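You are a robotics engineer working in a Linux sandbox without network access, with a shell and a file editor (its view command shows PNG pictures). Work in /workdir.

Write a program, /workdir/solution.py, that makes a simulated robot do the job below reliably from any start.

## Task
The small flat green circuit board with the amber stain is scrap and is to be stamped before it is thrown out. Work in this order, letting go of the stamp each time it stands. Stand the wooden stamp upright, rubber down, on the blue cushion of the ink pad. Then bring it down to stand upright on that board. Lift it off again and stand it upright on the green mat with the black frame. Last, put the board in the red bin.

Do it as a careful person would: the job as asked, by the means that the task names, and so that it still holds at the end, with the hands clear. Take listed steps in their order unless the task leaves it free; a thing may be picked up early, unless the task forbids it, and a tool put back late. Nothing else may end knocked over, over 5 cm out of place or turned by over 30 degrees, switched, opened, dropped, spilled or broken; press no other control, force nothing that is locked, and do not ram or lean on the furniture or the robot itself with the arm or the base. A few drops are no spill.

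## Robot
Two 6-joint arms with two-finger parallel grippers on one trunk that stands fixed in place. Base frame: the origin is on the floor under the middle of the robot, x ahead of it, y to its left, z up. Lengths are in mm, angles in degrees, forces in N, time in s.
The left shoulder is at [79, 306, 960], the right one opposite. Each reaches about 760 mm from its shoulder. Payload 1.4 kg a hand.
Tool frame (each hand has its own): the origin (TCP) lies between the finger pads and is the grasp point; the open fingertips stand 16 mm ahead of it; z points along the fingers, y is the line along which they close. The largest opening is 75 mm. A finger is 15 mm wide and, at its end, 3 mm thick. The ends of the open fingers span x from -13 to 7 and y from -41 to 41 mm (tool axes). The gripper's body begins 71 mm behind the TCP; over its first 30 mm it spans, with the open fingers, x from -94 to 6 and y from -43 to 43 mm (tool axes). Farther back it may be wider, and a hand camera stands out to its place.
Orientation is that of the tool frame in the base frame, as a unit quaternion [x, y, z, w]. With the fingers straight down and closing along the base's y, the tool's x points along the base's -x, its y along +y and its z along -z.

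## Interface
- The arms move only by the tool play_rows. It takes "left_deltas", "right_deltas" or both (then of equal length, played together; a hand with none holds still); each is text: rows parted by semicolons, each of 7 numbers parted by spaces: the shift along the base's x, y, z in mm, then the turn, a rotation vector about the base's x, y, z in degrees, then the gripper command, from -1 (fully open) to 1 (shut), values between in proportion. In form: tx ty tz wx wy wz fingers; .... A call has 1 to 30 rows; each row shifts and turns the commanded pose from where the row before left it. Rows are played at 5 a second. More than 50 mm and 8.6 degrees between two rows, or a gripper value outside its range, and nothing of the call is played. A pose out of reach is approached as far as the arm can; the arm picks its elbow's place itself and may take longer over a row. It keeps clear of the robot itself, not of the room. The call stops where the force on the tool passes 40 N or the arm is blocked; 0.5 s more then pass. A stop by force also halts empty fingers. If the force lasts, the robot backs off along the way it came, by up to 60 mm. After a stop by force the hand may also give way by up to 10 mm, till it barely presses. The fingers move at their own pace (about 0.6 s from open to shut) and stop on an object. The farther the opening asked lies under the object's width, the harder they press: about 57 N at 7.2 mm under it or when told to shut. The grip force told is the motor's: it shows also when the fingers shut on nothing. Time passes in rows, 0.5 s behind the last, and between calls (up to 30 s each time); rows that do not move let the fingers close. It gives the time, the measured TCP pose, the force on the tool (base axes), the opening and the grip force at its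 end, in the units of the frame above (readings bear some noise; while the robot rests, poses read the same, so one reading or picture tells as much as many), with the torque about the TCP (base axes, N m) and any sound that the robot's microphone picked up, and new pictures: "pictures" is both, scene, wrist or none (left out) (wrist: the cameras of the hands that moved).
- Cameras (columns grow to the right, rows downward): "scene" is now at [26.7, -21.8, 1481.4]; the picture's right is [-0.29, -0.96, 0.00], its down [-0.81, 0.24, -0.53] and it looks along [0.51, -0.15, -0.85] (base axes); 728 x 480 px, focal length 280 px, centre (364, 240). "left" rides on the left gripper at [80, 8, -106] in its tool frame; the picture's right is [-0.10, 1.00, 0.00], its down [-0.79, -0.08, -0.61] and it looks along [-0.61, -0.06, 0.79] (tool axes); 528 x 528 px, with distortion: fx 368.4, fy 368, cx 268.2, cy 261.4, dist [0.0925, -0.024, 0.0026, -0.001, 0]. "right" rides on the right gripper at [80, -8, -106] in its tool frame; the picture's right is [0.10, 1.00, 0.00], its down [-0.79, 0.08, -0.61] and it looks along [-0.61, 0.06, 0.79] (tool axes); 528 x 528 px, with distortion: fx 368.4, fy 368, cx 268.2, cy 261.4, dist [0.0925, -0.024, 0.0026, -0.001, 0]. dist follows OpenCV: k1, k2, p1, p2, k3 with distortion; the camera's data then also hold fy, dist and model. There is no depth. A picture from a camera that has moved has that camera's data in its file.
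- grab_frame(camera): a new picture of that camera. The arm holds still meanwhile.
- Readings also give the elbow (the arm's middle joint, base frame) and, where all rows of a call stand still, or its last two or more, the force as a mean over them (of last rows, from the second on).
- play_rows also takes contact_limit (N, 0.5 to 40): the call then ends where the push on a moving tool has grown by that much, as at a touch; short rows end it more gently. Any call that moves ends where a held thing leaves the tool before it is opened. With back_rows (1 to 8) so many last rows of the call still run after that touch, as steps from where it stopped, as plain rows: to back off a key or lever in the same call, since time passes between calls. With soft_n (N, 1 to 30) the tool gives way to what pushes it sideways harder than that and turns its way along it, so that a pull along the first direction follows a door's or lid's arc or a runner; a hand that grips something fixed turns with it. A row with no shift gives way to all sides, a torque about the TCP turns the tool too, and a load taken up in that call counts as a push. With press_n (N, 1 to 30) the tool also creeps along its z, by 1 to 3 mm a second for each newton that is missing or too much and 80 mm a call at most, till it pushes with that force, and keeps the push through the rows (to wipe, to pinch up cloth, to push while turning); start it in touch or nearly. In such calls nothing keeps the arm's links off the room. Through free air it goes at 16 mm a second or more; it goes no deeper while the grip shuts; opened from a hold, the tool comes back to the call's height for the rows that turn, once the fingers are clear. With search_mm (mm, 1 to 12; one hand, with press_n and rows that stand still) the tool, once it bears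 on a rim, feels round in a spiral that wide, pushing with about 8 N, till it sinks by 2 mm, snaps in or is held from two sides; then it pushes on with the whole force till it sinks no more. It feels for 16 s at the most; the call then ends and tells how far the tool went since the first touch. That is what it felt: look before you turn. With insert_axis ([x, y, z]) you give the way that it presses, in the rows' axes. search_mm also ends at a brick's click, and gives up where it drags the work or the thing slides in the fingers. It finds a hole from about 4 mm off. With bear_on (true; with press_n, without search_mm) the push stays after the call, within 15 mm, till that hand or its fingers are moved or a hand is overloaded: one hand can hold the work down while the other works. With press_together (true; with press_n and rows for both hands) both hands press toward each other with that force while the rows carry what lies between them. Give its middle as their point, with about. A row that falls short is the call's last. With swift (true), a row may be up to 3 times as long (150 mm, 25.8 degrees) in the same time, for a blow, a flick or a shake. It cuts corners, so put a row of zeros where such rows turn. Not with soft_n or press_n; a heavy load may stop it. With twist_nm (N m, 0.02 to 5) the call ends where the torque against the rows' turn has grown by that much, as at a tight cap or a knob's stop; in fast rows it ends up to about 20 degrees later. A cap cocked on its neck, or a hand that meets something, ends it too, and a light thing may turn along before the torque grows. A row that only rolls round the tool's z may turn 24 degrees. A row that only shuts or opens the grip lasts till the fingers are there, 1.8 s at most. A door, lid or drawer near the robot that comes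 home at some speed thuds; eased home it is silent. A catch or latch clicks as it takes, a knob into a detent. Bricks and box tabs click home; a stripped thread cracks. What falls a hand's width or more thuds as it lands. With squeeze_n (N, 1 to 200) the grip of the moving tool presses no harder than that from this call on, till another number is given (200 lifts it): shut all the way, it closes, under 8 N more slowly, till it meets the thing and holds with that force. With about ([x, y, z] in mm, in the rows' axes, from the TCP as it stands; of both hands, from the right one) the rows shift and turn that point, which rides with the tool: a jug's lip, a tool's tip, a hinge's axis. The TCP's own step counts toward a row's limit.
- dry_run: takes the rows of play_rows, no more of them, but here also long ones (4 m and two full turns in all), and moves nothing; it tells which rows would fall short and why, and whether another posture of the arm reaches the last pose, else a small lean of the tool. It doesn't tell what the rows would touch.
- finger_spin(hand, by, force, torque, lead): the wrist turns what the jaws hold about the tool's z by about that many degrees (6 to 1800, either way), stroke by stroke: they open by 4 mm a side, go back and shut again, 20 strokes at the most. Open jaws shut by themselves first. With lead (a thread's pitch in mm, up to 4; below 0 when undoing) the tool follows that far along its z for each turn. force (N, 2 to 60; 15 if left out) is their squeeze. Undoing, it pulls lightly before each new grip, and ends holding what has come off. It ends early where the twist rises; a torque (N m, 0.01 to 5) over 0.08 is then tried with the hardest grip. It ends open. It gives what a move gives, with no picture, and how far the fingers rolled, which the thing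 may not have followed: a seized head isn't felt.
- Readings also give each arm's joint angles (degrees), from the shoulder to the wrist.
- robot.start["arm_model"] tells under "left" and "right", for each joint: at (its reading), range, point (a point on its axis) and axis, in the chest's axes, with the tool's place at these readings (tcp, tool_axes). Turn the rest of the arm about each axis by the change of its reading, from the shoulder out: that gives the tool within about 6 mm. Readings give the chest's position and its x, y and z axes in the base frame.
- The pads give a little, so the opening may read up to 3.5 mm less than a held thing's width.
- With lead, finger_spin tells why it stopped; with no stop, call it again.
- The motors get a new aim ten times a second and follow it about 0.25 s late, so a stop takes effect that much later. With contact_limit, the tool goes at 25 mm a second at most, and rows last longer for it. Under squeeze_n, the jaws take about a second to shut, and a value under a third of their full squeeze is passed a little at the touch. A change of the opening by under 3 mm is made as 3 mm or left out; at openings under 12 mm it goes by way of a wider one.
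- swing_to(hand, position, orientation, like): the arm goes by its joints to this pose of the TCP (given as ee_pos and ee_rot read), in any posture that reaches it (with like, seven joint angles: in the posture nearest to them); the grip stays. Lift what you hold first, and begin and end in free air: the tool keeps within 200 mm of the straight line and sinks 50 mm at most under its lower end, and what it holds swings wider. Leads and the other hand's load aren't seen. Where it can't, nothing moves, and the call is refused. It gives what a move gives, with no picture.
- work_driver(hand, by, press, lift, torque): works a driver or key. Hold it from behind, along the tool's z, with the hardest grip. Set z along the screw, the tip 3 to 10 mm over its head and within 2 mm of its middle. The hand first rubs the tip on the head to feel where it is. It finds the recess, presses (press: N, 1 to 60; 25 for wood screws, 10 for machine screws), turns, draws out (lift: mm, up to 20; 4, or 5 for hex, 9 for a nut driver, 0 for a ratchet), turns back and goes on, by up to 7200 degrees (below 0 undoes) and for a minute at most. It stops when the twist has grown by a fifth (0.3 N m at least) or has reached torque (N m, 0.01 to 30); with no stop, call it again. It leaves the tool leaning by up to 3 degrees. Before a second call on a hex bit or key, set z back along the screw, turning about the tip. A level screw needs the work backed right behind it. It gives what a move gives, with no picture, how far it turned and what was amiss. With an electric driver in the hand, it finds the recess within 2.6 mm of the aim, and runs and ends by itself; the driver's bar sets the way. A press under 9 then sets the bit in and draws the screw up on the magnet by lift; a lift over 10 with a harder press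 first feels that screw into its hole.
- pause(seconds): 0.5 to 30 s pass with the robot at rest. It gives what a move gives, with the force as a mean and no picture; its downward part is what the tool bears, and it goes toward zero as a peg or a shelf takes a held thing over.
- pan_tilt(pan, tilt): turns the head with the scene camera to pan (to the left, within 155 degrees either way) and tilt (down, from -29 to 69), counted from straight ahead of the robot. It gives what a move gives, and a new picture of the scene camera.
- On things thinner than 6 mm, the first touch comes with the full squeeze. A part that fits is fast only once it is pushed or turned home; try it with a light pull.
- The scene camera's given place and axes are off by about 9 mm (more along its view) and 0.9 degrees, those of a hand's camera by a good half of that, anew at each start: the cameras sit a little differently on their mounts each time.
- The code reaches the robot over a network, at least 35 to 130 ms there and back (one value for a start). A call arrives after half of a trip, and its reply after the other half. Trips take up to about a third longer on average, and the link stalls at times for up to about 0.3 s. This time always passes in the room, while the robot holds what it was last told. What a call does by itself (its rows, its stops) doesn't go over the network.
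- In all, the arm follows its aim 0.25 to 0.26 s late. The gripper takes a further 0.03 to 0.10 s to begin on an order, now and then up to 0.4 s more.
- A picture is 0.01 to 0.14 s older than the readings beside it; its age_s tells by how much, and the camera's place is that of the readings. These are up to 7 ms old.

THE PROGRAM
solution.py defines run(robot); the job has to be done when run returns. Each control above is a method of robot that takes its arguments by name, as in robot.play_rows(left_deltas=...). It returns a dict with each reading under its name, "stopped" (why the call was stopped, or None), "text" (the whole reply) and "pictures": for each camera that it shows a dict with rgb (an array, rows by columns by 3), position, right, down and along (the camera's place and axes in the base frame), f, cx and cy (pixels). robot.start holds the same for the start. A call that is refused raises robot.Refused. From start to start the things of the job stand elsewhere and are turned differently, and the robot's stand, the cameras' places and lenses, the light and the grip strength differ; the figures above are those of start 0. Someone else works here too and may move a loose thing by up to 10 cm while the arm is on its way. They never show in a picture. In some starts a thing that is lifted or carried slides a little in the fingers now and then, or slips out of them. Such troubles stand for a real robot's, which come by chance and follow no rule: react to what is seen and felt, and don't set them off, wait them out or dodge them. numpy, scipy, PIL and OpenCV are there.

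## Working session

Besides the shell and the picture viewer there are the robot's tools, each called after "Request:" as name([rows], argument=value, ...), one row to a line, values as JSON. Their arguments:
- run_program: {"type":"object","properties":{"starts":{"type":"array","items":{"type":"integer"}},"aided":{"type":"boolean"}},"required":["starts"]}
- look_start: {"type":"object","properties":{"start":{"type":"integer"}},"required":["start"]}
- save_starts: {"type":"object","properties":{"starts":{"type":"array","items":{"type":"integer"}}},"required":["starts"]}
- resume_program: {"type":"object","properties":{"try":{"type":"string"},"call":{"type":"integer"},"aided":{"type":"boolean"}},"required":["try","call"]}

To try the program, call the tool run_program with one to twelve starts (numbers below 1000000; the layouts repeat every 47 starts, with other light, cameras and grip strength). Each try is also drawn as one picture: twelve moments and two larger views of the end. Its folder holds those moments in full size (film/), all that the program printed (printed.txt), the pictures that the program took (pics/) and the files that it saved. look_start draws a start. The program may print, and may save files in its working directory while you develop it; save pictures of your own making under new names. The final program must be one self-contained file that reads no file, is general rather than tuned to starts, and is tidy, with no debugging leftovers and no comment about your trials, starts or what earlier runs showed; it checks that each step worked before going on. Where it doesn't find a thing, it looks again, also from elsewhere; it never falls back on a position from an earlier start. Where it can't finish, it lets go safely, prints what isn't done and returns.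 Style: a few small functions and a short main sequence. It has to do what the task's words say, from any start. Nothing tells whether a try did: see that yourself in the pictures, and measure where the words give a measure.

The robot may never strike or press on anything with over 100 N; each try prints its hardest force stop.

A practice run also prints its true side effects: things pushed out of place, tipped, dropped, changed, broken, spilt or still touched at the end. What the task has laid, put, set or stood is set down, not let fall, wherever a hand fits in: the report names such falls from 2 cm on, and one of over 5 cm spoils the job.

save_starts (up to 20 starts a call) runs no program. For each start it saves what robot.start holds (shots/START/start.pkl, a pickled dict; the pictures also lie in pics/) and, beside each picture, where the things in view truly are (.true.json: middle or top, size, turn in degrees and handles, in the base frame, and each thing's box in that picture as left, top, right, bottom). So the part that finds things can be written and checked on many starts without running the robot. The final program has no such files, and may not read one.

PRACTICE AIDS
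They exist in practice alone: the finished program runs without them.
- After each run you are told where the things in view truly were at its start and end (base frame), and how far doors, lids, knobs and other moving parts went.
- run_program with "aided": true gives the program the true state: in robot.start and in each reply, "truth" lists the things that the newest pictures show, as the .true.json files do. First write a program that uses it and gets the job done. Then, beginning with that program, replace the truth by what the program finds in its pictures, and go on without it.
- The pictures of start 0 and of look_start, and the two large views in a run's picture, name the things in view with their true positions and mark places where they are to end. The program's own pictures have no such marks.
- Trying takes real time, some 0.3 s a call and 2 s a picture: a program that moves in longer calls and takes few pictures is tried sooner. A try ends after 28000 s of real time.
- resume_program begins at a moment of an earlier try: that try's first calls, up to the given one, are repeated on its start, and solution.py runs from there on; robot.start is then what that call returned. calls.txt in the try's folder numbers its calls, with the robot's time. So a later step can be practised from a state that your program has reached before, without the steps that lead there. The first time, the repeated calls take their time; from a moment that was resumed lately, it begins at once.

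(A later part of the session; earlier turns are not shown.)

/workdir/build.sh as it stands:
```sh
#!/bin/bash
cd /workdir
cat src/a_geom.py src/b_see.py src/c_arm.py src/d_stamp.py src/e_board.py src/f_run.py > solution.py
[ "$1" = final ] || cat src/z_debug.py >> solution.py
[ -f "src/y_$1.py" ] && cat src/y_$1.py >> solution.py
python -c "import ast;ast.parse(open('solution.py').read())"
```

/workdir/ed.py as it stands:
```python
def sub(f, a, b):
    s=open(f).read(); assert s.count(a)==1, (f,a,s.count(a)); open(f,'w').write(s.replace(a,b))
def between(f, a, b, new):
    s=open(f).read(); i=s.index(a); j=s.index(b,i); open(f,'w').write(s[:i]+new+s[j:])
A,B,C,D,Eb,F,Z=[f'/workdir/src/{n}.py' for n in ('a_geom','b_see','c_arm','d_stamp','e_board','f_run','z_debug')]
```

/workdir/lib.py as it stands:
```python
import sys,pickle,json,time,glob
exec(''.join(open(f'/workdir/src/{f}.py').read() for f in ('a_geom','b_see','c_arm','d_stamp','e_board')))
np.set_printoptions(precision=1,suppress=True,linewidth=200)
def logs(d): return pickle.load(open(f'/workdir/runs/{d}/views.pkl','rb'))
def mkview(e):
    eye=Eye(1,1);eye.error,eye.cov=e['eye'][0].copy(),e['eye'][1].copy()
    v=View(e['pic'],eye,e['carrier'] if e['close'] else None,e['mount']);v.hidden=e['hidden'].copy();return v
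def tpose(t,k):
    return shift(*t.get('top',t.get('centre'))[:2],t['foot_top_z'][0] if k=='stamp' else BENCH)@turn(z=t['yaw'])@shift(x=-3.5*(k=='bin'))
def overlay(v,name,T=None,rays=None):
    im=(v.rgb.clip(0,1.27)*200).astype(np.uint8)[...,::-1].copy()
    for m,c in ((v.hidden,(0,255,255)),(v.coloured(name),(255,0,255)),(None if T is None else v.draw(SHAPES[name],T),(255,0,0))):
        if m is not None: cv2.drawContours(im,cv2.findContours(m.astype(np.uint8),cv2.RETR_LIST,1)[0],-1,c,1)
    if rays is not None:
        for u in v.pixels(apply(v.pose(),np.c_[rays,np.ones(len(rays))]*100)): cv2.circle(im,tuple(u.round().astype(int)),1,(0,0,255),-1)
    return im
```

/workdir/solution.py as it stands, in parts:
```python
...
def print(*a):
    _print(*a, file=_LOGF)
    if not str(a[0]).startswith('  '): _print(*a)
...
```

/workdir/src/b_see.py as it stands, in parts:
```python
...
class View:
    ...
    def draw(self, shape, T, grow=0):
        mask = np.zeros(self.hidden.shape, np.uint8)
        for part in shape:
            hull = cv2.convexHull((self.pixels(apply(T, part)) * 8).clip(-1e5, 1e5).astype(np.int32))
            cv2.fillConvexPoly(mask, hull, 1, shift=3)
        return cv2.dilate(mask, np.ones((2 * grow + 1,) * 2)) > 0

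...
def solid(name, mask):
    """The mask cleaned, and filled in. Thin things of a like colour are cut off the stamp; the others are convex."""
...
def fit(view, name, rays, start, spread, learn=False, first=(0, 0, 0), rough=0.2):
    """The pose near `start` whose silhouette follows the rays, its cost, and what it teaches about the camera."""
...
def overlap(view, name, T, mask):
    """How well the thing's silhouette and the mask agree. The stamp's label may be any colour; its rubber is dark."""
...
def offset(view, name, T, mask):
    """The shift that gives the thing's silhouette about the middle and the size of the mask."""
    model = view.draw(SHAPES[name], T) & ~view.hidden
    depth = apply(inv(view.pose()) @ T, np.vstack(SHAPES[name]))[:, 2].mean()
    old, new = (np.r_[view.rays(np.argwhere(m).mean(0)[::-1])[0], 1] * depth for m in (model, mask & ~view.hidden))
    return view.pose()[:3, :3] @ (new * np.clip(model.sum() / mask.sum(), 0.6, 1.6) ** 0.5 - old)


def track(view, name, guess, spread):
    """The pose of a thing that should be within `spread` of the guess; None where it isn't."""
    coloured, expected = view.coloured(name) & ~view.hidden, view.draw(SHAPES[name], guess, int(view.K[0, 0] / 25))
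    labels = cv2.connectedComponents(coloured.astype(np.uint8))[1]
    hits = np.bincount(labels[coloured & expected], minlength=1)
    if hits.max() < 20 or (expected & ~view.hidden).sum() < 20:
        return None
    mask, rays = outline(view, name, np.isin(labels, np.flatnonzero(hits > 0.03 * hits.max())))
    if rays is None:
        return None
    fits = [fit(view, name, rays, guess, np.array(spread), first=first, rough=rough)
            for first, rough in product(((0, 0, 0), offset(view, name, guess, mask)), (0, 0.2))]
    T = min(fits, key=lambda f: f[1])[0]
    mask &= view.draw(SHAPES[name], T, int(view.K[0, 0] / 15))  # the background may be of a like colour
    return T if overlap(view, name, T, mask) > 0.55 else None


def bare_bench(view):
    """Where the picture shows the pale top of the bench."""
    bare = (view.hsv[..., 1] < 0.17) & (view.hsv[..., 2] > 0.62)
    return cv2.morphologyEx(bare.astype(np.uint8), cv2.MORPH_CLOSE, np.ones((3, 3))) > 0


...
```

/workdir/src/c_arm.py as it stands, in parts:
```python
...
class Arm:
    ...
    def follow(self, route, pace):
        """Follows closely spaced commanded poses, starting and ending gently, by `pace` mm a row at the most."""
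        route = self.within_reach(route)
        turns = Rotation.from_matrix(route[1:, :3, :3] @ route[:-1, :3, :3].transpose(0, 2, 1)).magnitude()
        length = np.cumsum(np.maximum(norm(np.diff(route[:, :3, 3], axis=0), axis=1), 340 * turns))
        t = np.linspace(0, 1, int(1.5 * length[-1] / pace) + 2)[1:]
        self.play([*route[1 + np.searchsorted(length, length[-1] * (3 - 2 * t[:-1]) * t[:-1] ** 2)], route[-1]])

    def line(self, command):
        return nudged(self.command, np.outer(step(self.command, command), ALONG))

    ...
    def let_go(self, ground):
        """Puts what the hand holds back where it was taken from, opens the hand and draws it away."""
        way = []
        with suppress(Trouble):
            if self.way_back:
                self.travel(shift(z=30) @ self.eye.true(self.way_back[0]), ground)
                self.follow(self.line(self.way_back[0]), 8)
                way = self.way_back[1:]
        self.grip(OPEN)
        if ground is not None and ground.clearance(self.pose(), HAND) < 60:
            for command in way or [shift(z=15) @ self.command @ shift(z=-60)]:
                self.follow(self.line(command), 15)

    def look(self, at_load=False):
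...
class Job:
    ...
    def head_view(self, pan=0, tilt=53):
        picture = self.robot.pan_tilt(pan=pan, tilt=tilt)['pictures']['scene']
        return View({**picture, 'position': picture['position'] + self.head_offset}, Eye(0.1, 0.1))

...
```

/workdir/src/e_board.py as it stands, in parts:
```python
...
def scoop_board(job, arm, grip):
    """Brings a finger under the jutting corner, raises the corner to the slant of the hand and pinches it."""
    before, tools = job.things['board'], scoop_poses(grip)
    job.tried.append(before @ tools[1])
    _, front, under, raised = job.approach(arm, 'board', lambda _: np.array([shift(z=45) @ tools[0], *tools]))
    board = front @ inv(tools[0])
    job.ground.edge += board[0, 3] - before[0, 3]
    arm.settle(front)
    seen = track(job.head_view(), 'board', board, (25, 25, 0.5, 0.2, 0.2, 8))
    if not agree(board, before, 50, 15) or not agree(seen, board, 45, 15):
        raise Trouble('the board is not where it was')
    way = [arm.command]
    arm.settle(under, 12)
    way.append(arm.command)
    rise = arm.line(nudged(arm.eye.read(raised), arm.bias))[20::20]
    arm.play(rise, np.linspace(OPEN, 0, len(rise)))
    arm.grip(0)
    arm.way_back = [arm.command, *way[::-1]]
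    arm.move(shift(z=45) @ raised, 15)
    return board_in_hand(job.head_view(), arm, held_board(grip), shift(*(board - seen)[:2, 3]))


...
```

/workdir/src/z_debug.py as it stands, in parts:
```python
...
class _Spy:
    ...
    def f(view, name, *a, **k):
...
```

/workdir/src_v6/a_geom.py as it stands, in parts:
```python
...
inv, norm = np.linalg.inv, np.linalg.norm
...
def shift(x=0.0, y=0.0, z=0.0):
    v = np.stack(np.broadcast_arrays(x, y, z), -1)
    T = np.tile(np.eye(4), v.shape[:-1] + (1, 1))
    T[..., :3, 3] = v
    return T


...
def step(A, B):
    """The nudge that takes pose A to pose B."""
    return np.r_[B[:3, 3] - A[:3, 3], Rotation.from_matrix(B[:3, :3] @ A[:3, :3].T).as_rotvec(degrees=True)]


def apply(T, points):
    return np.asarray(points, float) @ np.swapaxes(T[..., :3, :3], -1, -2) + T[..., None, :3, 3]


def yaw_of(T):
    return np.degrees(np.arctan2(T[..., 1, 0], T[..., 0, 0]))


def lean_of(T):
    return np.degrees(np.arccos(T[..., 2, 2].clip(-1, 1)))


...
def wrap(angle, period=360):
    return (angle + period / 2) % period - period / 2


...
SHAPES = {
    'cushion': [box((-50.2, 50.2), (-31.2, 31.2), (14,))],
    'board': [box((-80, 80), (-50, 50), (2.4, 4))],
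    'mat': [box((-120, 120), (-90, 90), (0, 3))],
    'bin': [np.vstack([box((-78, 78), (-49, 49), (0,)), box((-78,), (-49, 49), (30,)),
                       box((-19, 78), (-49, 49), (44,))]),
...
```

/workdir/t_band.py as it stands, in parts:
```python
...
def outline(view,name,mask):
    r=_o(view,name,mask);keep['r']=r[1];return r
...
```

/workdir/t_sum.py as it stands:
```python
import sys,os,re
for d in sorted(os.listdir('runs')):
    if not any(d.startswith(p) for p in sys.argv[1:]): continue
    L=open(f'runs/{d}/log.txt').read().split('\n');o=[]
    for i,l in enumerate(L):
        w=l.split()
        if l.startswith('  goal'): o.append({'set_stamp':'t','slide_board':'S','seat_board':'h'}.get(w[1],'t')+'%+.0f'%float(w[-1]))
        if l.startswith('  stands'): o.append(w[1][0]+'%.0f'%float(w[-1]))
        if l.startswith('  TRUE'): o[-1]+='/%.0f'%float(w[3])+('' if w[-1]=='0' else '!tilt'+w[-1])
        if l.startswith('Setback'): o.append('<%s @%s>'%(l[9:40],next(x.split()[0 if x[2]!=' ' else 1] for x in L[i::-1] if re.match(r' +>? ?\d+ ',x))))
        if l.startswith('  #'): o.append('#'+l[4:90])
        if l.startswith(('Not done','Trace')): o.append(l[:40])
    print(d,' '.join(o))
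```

View /tmp/m.png

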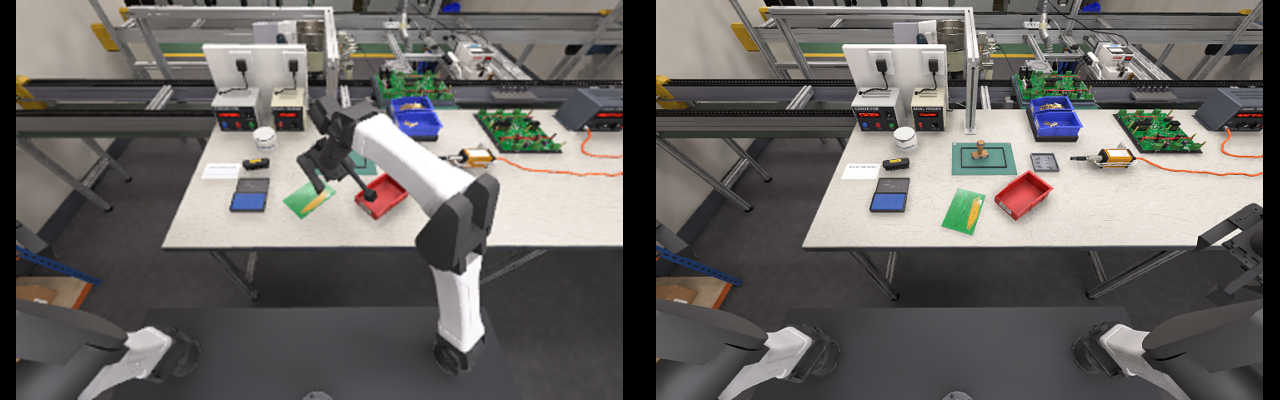

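```bash
cd /workdir; cp solution.py /tmp/keep_solution.py; cat src/a_geom.py src/b_see.py src/c_arm.py > solution.py; cat >> solution.py <<'E'

def run(robot):
    r = robot.pan_tilt(pan=0, tilt=53)
    print(r['right_ee_pos'], [(t['centre'], t['yaw']) for t in r['truth'] if 'soldered' in t['name']])
E
```

```text
(no output)
```

Request:
resume_program(try="036_start119", call=176, aided=true)

```text
start 119: the program ran to its end; ended at 260 s after 1 calls; force stops 0; side effects: none; picture: runs/037_start119/film.png
truly, at the start (base frame, mm): rubber stamp middle [478.0, 342.0, 924.0], turned -169.0 degrees; ink pad top [474.0, 222.0, 899.0], turned -90.0 degrees; freshly soldered board middle [501.0, 24.0, 887.0], turned -47.0 degrees; cleaning jig middle [690.0, -100.0, 889.0], turned -90.0 degrees; red reject bin top [493.0, -216.0, 888.0], turned -52.0 degrees; red reject bin middle [494.0, -217.0, 907.0], turned -52.0 degrees; ink pad middle [510.0, 222.0, 893.0], turned -90.0 degrees; route card middle [620.0, 350.0, 886.0], turned -90.0 degrees; hexagon socket middle [655.0, -431.0, 916.0], turned to 0.0 degrees (shut 0.0, open 360.0); grey screw dish middle [660.0, -330.0, 892.0], turned -90.0 degrees; driver spindle middle [655.0, -455.0, 916.0], slid to -0.0 (shut 0.0, open 8.0); antistatic brush middle [640.0, 222.0, 902.0], turned -80.0 degrees; amber standoff driver middle [673.0, -570.0, 913.0], turned -180.0 degrees
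truly, at the end (base frame, mm): rubber stamp middle [696.0, -87.0, 927.0], turned -79.0 degrees; ink pad top [474.0, 222.0, 899.0], turned -90.0 degrees; freshly soldered board middle [361.0, 25.0, 887.0], turned -45.0 degrees; cleaning jig middle [690.0, -100.0, 889.0], turned -90.0 degrees; red reject bin top [493.0, -216.0, 888.0], turned -52.0 degrees; ink pad middle [510.0, 222.0, 893.0], turned -90.0 degrees; red reject bin middle [494.0, -217.0, 907.0], turned -52.0 degrees; antistatic brush middle [640.0, 222.0, 902.0], turned -80.0 degrees
truly, parts that move: hexagon socket turns from 0 (shut) to 360 (open) degrees: 0 at the start, 0 to 0 on the way, 0 at the end; driver spindle slides from 0 (shut) to 8 (open) mm: -0 at the start, -0 to -0 on the way, -0 at the end; feed rate dial turns from -45 (shut) to 45 (open) degrees: -45 at the start, -45 to -45 on the way, -45 at the end; conveyor main switch turns from -45 (shut) to 45 (open) degrees: 45 at the start, 45 to 45 on the way, 45 at the end
[210.6, 78.1, 912.9] [([361.0, 25.0, 887.0], -45.0)]
```

```bash
cd /workdir; cp -r src src_v7; cat > t_tmp.py <<'E'
from ed import *
between(B,"def track(view","def bare_bench",'''def track(view, name, guess, spread, least=0.55):
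    """The pose of a thing that should be within `spread` of the guess; None where less than `least` of it fits."""
    coloured, expected = view.coloured(name) & ~view.hidden, view.draw(SHAPES[name], guess, int(view.K[0, 0] / 25))
    labels = cv2.connectedComponents(coloured.astype(np.uint8))[1]
    hits = np.bincount(labels[coloured & expected], minlength=1)
    if hits.max() < 20 or (expected & ~view.hidden).sum() < 20:
        return None
    whole, found = np.isin(labels, np.flatnonzero(hits > 0.03 * hits.max())), [(least, None)]
    filled = solid(name, whole)[1] > 0
    for patch, handicap in ((whole, 0), (whole & expected, 0.03)):  # the background may be of a like colour
        mask, rays = outline(view, name, patch)
        if rays is not None:
            fits = [fit(view, name, rays, guess, np.array(spread), first=first, rough=rough)
                    for first, rough in product(((0, 0, 0), offset(view, name, guess, mask)), (0, 0.2))]
            T = min(fits, key=lambda f: f[1])[0]
            around = view.draw(SHAPES[name], T, int(view.K[0, 0] / 15))
            found.append((overlap(view, name, T, filled & around) - handicap, T))
    return max(found, key=lambda f: f[0])[1]


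''')
sub(Eb,"""    seen = track(job.head_view(), 'board', board, (25, 25, 0.5, 0.2, 0.2, 8))
""","""    seen = track(job.head_view(), 'board', board, (25, 25, 0.5, 0.2, 0.2, 8), least=0.35)  # the hand hides a part
""")
sub(C,"""            for command in way or [shift(z=15) @ self.command @ shift(z=-60)]:
                self.follow(self.line(command), 15)
""","""            with suppress(Trouble):
                for command in way or [shift(z=15) @ self.command @ shift(z=-60)]:
                    self.follow(self.line(command), 15)
            self.follow(self.line(shift(z=40) @ self.command), 15)
""")
sub(C,"opens the hand and draws it away.","opens the hand and draws it back and up.")
E
python3 t_tmp.py; cat > t_band2.py <<'E'
from lib import *
R=[]
for d in sorted(glob.glob('runs/03[56]*'))[int(sys.argv[1])::2]:
    try: L=logs(d[5:])
    except Exception: continue
    for e in L:
        if e['kind']=='track':
            v=mkview(e);T=track(v,e['name'],*e['args'])
            if T is None or e['T'] is None: print(d,e['n'],e['name'],'old',e['T'] is not None,'new',T is not None and T[:3,3]);continue
            s=step(e['T'],T);t=e['truth'][e['name']]
            R.append(abs(s))
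            if norm(s[:3])>.1:
                c=lambda T:np.r_[apply(T,[[0,0,39*(e['name']=='stamp')]])[0]-t.get('centre',t.get('top')),wrap(yaw_of(T)-t['yaw'],180),lean_of(T)]
                print(d[5:],e['n'],e['name'],e['close'],e['args'][1][0],'guess',c(e['args'][0]),'old',c(e['T']),'new',c(T),t['tilt'])
print(len(R),np.percentile(R,(50,90),axis=0))
E
(python3 t_band2.py 0 > /tmp/a0 2>&1 & python3 t_band2.py 1 > /tmp/a1 2>&1; wait); cat /tmp/a0 /tmp/a1
```

```text
295 [[0. 0. 0. 0. 0. 0.]
 [0. 0. 0. 0. 0. 0.]]
035_start108 34 stamp True 3.5 guess [ 5.9  4.3 -0.1  1.6  2. ] old [ 6.5  4.3 -3.   1.8  4. ] new [ 4.8  3.8 -2.8  1.5  2.1] 1
runs/036_start118 110 stamp old False new [ 387.9 -112.9  890.9]
runs/036_start120 202 board old False new False
330 [[0. 0. 0. 0. 0. 0.]
 [0. 0. 0. 0. 0. 0.]]
```

```bash
cd /workdir; ./build.sh; nohup sh -c 'for i in $(seq 200); do ps -eo rss,cmd --sort=-rss | sed -n 2p | cut -c1-80; free -m | sed -n 2p; sleep 5; done' > /tmp/mem.txt 2>&1 &
echo ok
```

```text
ok
```

Request:
run_program(starts=[118,119,120,121,122,123,124], aided=true)

```text
start 118: the program ran to its end; ended at 319 s after 195 calls; force stops 0; side effects: none; picture: runs/038_start118/film.png
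truly, at the start (base frame, mm): rubber stamp middle [455.0, 190.0, 924.0], turned -15.0 degrees; ink pad top [407.0, 63.0, 899.0], turned -81.0 degrees; freshly soldered board middle [389.0, -116.0, 887.0], turned -25.0 degrees; cleaning jig middle [690.0, -100.0, 889.0], turned -90.0 degrees; red reject bin top [481.0, -411.0, 888.0], turned -178.0 degrees; red reject bin middle [480.0, -411.0, 907.0], turned -178.0 degrees; route card middle [620.0, 350.0, 886.0], turned -90.0 degrees; ink pad middle [443.0, 68.0, 893.0], turned -81.0 degrees; hexagon socket middle [655.0, -431.0, 916.0], turned to 0.0 degrees (shut 0.0, open 360.0); grey screw dish middle [660.0, -330.0, 892.0], turned -90.0 degrees; driver spindle middle [655.0, -455.0, 916.0], slid to -0.0 (shut 0.0, open 8.0); antistatic brush middle [576.0, 130.0, 902.0], turned -80.0 degrees; amber standoff driver middle [673.0, -570.0, 913.0], turned -180.0 degrees
truly, at the end (base frame, mm): rubber stamp middle [685.0, -90.0, 927.0], turned -87.0 degrees; ink pad top [407.0, 63.0, 899.0], turned -81.0 degrees; freshly soldered board middle [489.0, -404.0, 925.0], turned 0.0 degrees; cleaning jig middle [690.0, -100.0, 889.0], turned -90.0 degrees; red reject bin top [491.0, -414.0, 888.0], turned 178.0 degrees; red reject bin middle [489.0, -414.0, 907.0], turned 178.0 degrees
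truly, parts that move: hexagon socket turns from 0 (shut) to 360 (open) degrees: 0 at the start, 0 to 0 on the way, 0 at the end; driver spindle slides from 0 (shut) to 8 (open) mm: -0 at the start, -0 to -0 on the way, -0 at the end; conveyor main switch turns from -45 (shut) to 45 (open) degrees: 45 at the start, 45 to 45 on the way, 45 at the end; bowl feeder switch turns from -12 (shut) to 12 (open) degrees: -12 at the start, -12 to -12 on the way, -12 at the end; feed rate dial turns from -45 (shut) to 45 (open) degrees: -45 at the start, -45 to -45 on the way, -45 at the end; green send button slides from 0 (shut) to 4 (open) mm: -0 at the start, -0 to -0 on the way, -0 at the end; red stop button slides from 0 (shut) to 4 (open) mm: -0 at the start, -0 to -0 on the way, -0 at the end; blue return button slides from 0 (shut) to 4 (open) mm: -0 at the start, -0 to -0 on the way, -0 at the end
Done.
end t 319.1 calls 195 cpu 57

start 119: the program ran to its end; ended at 362 s after 234 calls; force stops 0; side effects: none; picture: runs/038_start119/film.png
truly, at the start (base frame, mm): rubber stamp middle [478.0, 342.0, 924.0], turned -169.0 degrees; ink pad top [474.0, 222.0, 899.0], turned -90.0 degrees; freshly soldered board middle [501.0, 24.0, 887.0], turned -47.0 degrees; cleaning jig middle [690.0, -100.0, 889.0], turned -90.0 degrees; red reject bin top [493.0, -216.0, 888.0], turned -52.0 degrees; red reject bin middle [494.0, -217.0, 907.0], turned -52.0 degrees; ink pad middle [510.0, 222.0, 893.0], turned -90.0 degrees; route card middle [620.0, 350.0, 886.0], turned -90.0 degrees; hexagon socket middle [655.0, -431.0, 916.0], turned to 0.0 degrees (shut 0.0, open 360.0); grey screw dish middle [660.0, -330.0, 892.0], turned -90.0 degrees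; driver spindle middle [655.0, -455.0, 916.0], slid to -0.0 (shut 0.0, open 8.0); antistatic brush middle [640.0, 222.0, 902.0], turned -80.0 degrees; amber standoff driver middle [673.0, -570.0, 913.0], turned -180.0 degrees
truly, at the end (base frame, mm): rubber stamp middle [697.0, -87.0, 927.0], turned -79.0 degrees; ink pad top [474.0, 222.0, 899.0], turned -90.0 degrees; freshly soldered board middle [497.0, -206.0, 924.0], turned -51.0 degrees; cleaning jig middle [690.0, -100.0, 889.0], turned -90.0 degrees
truly, parts that move: hexagon socket turns from 0 (shut) to 360 (open) degrees: 0 at the start, 0 to 0 on the way, 0 at the end; driver spindle slides from 0 (shut) to 8 (open) mm: -0 at the start, -0 to -0 on the way, -0 at the end; feed rate dial turns from -45 (shut) to 45 (open) degrees: -45 at the start, -45 to -45 on the way, -45 at the end; conveyor main switch turns from -45 (shut) to 45 (open) degrees: 45 at the start, 45 to 45 on the way, 45 at the end; bowl feeder switch turns from -12 (shut) to 12 (open) degrees: -12 at the start, -12 to -12 on the way, -12 at the end; red stop button slides from 0 (shut) to 4 (open) mm: -0 at the start, -0 to -0 on the way, -0 at the end; blue return button slides from 0 (shut) to 4 (open) mm: -0 at the start, -0 to -0 on the way, -0 at the end; green send button slides from 0 (shut) to 4 (open) mm: -0 at the start, -0 to -0 on the way, -0 at the end
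Setback: the right arm stopped: out of reach.
Done.
end t 361.9 calls 234 cpu 65

start 120: the program ran to its end; ended at 317 s after 213 calls; force stops 0; side effects: none; picture: runs/038_start120/film.png
truly, at the start (base frame, mm): rubber stamp middle [431.0, 359.0, 924.0], turned -18.0 degrees; ink pad top [460.0, 132.0, 899.0], turned -88.0 degrees; freshly soldered board middle [470.0, -194.0, 887.0], turned -4.0 degrees; cleaning jig middle [690.0, -100.0, 889.0], turned -90.0 degrees; red reject bin top [469.0, -402.0, 888.0], turned 164.0 degrees; red reject bin middle [468.0, -402.0, 907.0], turned 164.0 degrees; ink pad middle [496.0, 133.0, 893.0], turned -88.0 degrees; route card middle [620.0, 350.0, 886.0], turned -90.0 degrees; hexagon socket middle [655.0, -431.0, 916.0], turned to 0.0 degrees (shut 0.0, open 360.0); driver spindle middle [655.0, -455.0, 916.0], slid to -0.0 (shut 0.0, open 8.0); grey screw dish middle [660.0, -330.0, 892.0], turned -90.0 degrees; antistatic brush middle [615.0, 130.0, 902.0], turned -80.0 degrees; amber standoff driver middle [673.0, -570.0, 913.0], turned -180.0 degrees
truly, at the end (base frame, mm): rubber stamp middle [691.0, -96.0, 927.0], turned -172.0 degrees; ink pad top [460.0, 132.0, 899.0], turned -88.0 degrees; freshly soldered board middle [464.0, -409.0, 924.0], turned -14.0 degrees; cleaning jig middle [690.0, -100.0, 889.0], turned -90.0 degrees; red reject bin middle [465.0, -414.0, 907.0], turned 165.0 degrees
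truly, parts that move: hexagon socket turns from 0 (shut) to 360 (open) degrees: 0 at the start, 0 to 0 on the way, 0 at the end; driver spindle slides from 0 (shut) to 8 (open) mm: -0 at the start, -0 to -0 on the way, -0 at the end; conveyor main switch turns from -45 (shut) to 45 (open) degrees: 45 at the start, 45 to 45 on the way, 45 at the end; bowl feeder switch turns from -12 (shut) to 12 (open) degrees: -12 at the start, -12 to -12 on the way, -12 at the end; red stop button slides from 0 (shut) to 4 (open) mm: -0 at the start, -0 to -0 on the way, -0 at the end; blue return button slides from 0 (shut) to 4 (open) mm: -0 at the start, -0 to -0 on the way, -0 at the end; green send button slides from 0 (shut) to 4 (open) mm: -0 at the start, -0 to -0 on the way, -0 at the end; feed rate dial turns from -45 (shut) to 45 (open) degrees: -45 at the start, -45 to -45 on the way, -45 at the end
Done.
end t 316.6 calls 213 cpu 52

start 121: the program ran to its end; ended at 482 s after 307 calls; force stops 0; side effects: none; picture: runs/038_start121/film.png
truly, at the start (base frame, mm): rubber stamp middle [361.0, 204.0, 924.0], turned -126.0 degrees; ink pad top [522.0, 118.0, 899.0], turned -13.0 degrees; freshly soldered board middle [487.0, -137.0, 887.0], turned 180.0 degrees; cleaning jig middle [690.0, -100.0, 889.0], turned -90.0 degrees; red reject bin top [505.0, -292.0, 888.0], turned -90.0 degrees; red reject bin middle [505.0, -294.0, 907.0], turned -90.0 degrees; route card middle [620.0, 350.0, 886.0], turned -90.0 degrees; ink pad middle [530.0, 153.0, 893.0], turned -13.0 degrees; hexagon socket middle [655.0, -431.0, 916.0], turned to 0.0 degrees (shut 0.0, open 360.0); grey screw dish middle [660.0, -330.0, 892.0], turned -90.0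 degrees; driver spindle middle [655.0, -455.0, 916.0], slid to -0.0 (shut 0.0, open 8.0); antistatic brush middle [640.0, 174.0, 902.0], turned -80.0 degrees; amber standoff driver middle [673.0, -570.0, 913.0], turned -180.0 degrees
truly, at the end (base frame, mm): rubber stamp middle [697.0, -98.0, 927.0], turned 176.0 degrees; ink pad top [522.0, 118.0, 899.0], turned -13.0 degrees; freshly soldered board middle [504.0, -294.0, 924.0], turned -92.0 degrees; cleaning jig middle [690.0, -100.0, 889.0], turned -90.0 degrees; red reject bin middle [507.0, -292.0, 907.0], turned -92.0 degrees
truly, parts that move: hexagon socket turns from 0 (shut) to 360 (open) degrees: 0 at the start, 0 to 0 on the way, 0 at the end; driver spindle slides from 0 (shut) to 8 (open) mm: -0 at the start, -0 to -0 on the way, -0 at the end; bowl feeder switch turns from -12 (shut) to 12 (open) degrees: -12 at the start, -12 to -12 on the way, -12 at the end; feed rate dial turns from -45 (shut) to 45 (open) degrees: -45 at the start, -45 to -45 on the way, -45 at the end; conveyor main switch turns from -45 (shut) to 45 (open) degrees: 45 at the start, 45 to 45 on the way, 45 at the end; green send button slides from 0 (shut) to 4 (open) mm: -0 at the start, -0 to -0 on the way, -0 at the end; red stop button slides from 0 (shut) to 4 (open) mm: -0 at the start, -0 to -0 on the way, -0 at the end; blue return button slides from 0 (shut) to 4 (open) mm: -0 at the start, -0 to -0 on the way, -0 at the end
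Setback: the board is not where it was.
Setback: the board is not where it was.
Setback: the board is not in the hand.
Done.
end t 481.8 calls 307 cpu 72

start 122: the program ran to its end; ended at 309 s after 206 calls; force stops 0; side effects: none; picture: runs/038_start122/film.png
truly, at the start (base frame, mm): rubber stamp middle [370.0, 182.0, 924.0], turned 116.0 degrees; ink pad top [563.0, 56.0, 899.0], turned 85.0 degrees; freshly soldered board middle [526.0, -179.0, 887.0], turned -69.0 degrees; cleaning jig middle [690.0, -200.0, 889.0], turned -90.0 degrees; red reject bin top [408.0, -471.0, 888.0], turned -179.0 degrees; red reject bin middle [407.0, -471.0, 907.0], turned -179.0 degrees; route card middle [620.0, 250.0, 886.0], turned -90.0 degrees; ink pad middle [527.0, 59.0, 893.0], turned 85.0 degrees; steel screw middle [637.0, -409.0, 891.0], turned -53.0 degrees; hexagon socket middle [655.0, -531.0, 916.0], turned to 0.0 degrees (shut 0.0, open 360.0); driver spindle middle [655.0, -555.0, 916.0], slid to -0.0 (shut 0.0, open 8.0); steel screw middle [657.0, -445.0, 891.0], turned -17.0 degrees
truly, at the end (base frame, mm): rubber stamp middle [698.0, -196.0, 927.0], turned 89.0 degrees; ink pad top [563.0, 56.0, 899.0], turned 85.0 degrees; freshly soldered board middle [415.0, -470.0, 924.0], turned 180.0 degrees; cleaning jig middle [690.0, -200.0, 889.0], turned -90.0 degrees; red reject bin middle [415.0, -476.0, 907.0], turned 178.0 degrees
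truly, parts that move: hexagon socket turns from 0 (shut) to 360 (open) degrees: 0 at the start, 0 to 0 on the way, 0 at the end; driver spindle slides from 0 (shut) to 8 (open) mm: -0 at the start, -0 to -0 on the way, -0 at the end; conveyor main switch turns from -45 (shut) to 45 (open) degrees: 45 at the start, 45 to 45 on the way, 45 at the end; green send button slides from 0 (shut) to 4 (open) mm: -0 at the start, -0 to -0 on the way, -0 at the end; red stop button slides from 0 (shut) to 4 (open) mm: -0 at the start, -0 to -0 on the way, -0 at the end; blue return button slides from 0 (shut) to 4 (open) mm: -0 at the start, -0 to -0 on the way, -0 at the end; bowl feeder switch turns from -12 (shut) to 12 (open) degrees: -12 at the start, -12 to -12 on the way, -12 at the end; feed rate dial turns from -45 (shut) to 45 (open) degrees: -44.9 at the start, -44.9 to -44.9 on the way, -44.9 at the end
Done.
end t 308.8 calls 206 cpu 41

start 123: the program ran to its end; ended at 317 s after 209 calls; force stops 0; side effects: none; picture: runs/038_start123/film.png
truly, at the start (base frame, mm): rubber stamp middle [540.0, 328.0, 924.0], turned -112.0 degrees; ink pad top [528.0, 62.0, 899.0], turned 57.0 degrees; freshly soldered board middle [456.0, -83.0, 887.0], turned 168.0 degrees; cleaning jig middle [690.0, -150.0, 889.0], turned -90.0 degrees; red reject bin top [488.0, -437.0, 888.0], turned -88.0 degrees; red reject bin middle [488.0, -438.0, 907.0], turned -88.0 degrees; route card middle [620.0, 300.0, 886.0], turned -90.0 degrees; grey screw dish middle [660.0, -380.0, 892.0], turned -90.0 degrees; hexagon socket middle [655.0, -481.0, 916.0], turned to 0.0 degrees (shut 0.0, open 360.0); ink pad middle [498.0, 82.0, 893.0], turned 57.0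 degrees; driver spindle middle [655.0, -505.0, 916.0], slid to -0.0 (shut 0.0, open 8.0); antistatic brush middle [640.0, 118.0, 902.0], turned -80.0 degrees; amber standoff driver middle [673.0, -620.0, 913.0], turned -180.0 degrees
truly, at the end (base frame, mm): rubber stamp middle [695.0, -147.0, 927.0], turned 93.0 degrees; ink pad top [528.0, 62.0, 899.0], turned 57.0 degrees; freshly soldered board middle [493.0, -424.0, 924.0], turned 94.0 degrees; cleaning jig middle [690.0, -150.0, 889.0], turned -90.0 degrees; red reject bin top [494.0, -438.0, 888.0], turned -86.0 degrees; red reject bin middle [494.0, -439.0, 907.0], turned -86.0 degrees
truly, parts that move: hexagon socket turns from 0 (shut) to 360 (open) degrees: 0 at the start, 0 to 0 on the way, 0 at the end; driver spindle slides from 0 (shut) to 8 (open) mm: -0 at the start, -0 to -0 on the way, -0 at the end; feed rate dial turns from -45 (shut) to 45 (open) degrees: -45 at the start, -45 to -45 on the way, -45 at the end; bowl feeder switch turns from -12 (shut) to 12 (open) degrees: -12 at the start, -12 to -12 on the way, -12 at the end; blue return button slides from 0 (shut) to 4 (open) mm: -0 at the start, -0 to -0 on the way, -0 at the end; red stop button slides from 0 (shut) to 4 (open) mm: -0 at the start, -0 to -0 on the way, -0 at the end; conveyor main switch turns from -45 (shut) to 45 (open) degrees: 45 at the start, 45 to 45 on the way, 45 at the end; green send button slides from 0 (shut) to 4 (open) mm: -0 at the start, -0 to -0 on the way, -0 at the end
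Done.
end t 317.0 calls 209 cpu 51

start 124: the program ran to its end; ended at 324 s after 205 calls; force stops 0; side effects: none; picture: runs/038_start124/film.png
truly, at the start (base frame, mm): rubber stamp middle [496.0, 276.0, 924.0], turned 104.0 degrees; ink pad top [392.0, 148.0, 899.0], turned -172.0 degrees; freshly soldered board middle [486.0, -52.0, 887.0], turned -169.0 degrees; cleaning jig middle [690.0, -50.0, 889.0], turned -90.0 degrees; red reject bin top [475.0, -211.0, 888.0], turned -90.0 degrees; red reject bin middle [475.0, -213.0, 907.0], turned -90.0 degrees; ink pad middle [397.0, 112.0, 893.0], turned -172.0 degrees; route card middle [620.0, 400.0, 886.0], turned -90.0 degrees; antistatic brush middle [585.0, 180.0, 902.0], turned -80.0 degrees; hexagon socket middle [655.0, -381.0, 916.0], turned to 0.0 degrees (shut 0.0, open 360.0); driver spindle middle [655.0, -405.0, 916.0], slid to -0.0 (shut 0.0, open 8.0); grey screw dish middle [660.0, -280.0, 892.0], turned -90.0 degrees; amber standoff driver middle [673.0, -520.0, 913.0], turned -180.0 degrees
truly, at the end (base frame, mm): rubber stamp middle [696.0, -50.0, 927.0], turned 3.0 degrees; ink pad top [392.0, 148.0, 899.0], turned -172.0 degrees; freshly soldered board middle [482.0, -207.0, 924.0], turned -92.0 degrees; cleaning jig middle [690.0, -50.0, 889.0], turned -90.0 degrees; red reject bin top [487.0, -203.0, 888.0], turned -91.0 degrees
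truly, parts that move: hexagon socket turns from 0 (shut) to 360 (open) degrees: 0 at the start, 0 to 0 on the way, 0 at the end; driver spindle slides from 0 (shut) to 8 (open) mm: -0 at the start, -0 to -0 on the way, -0 at the end; conveyor main switch turns from -45 (shut) to 45 (open) degrees: 45 at the start, 45 to 45 on the way, 45 at the end; bowl feeder switch turns from -12 (shut) to 12 (open) degrees: -12 at the start, -12 to -12 on the way, -12 at the end; green send button slides from 0 (shut) to 4 (open) mm: -0 at the start, -0 to -0 on the way, -0 at the end; feed rate dial turns from -45 (shut) to 45 (open) degrees: -45 at the start, -45 to -45 on the way, -45 at the end; red stop button slides from 0 (shut) to 4 (open) mm: -0 at the start, -0 to -0 on the way, -0 at the end; blue return button slides from 0 (shut) to 4 (open) mm: -0 at the start, -0 to -0 on the way, -0 at the end
Done.
end t 324.0 calls 205 cpu 62
```

```bash
cd /workdir; python3 t_sum.py 038; grep -v Mem /tmp/mem.txt | sort -n | tail -1;  grep Mem /tmp/mem.txt | awk '{print $3}' | sort -n | tail -1
```

```text
038_start118 t-1 c13/13 t-1 b33/33 t-8 m27/30 S+2 h-7 h+11 m27/30
038_start119 t+0 c14/14 t-1 b28/29 t+5 m27/25 S+4 S+3 #174 play_rows None right hand out of reach, approached as far as the arm can: row 1 (r <the right arm stopped: out of r @174> #177 play_rows None right hand out of reach, approached as far as the arm can: row 5 (r h-2 h+11 m27/25
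038_start120 t+1 c10/15 t-1 b34/35 t-13 m17/19 S+3 S+3 h-3 h+10 m17/19
038_start121 t+0 c14/14 t+2 b30/31 t-10 m21/14 S+2 S+2 <the board is not where it was. @180> <the board is not where it was. @203> <the board is not in the hand. @232> S+1 h-6 h+9 m21/14
038_start122 t+2 c3/8 t-1 b32/31 t-9 m29/28 S+2 S+1 h-10 h+12 m29/28
038_start123 t+2 c7/12 t+1 b32/32 t-3 m31/30 S+1 S+1 h-4 h+8 m31/30
038_start124 t+0 c14/14 t-0 b31/31 t-2 m17/15 S+2 S+1 h-2 h+9 m17/15
2702
```

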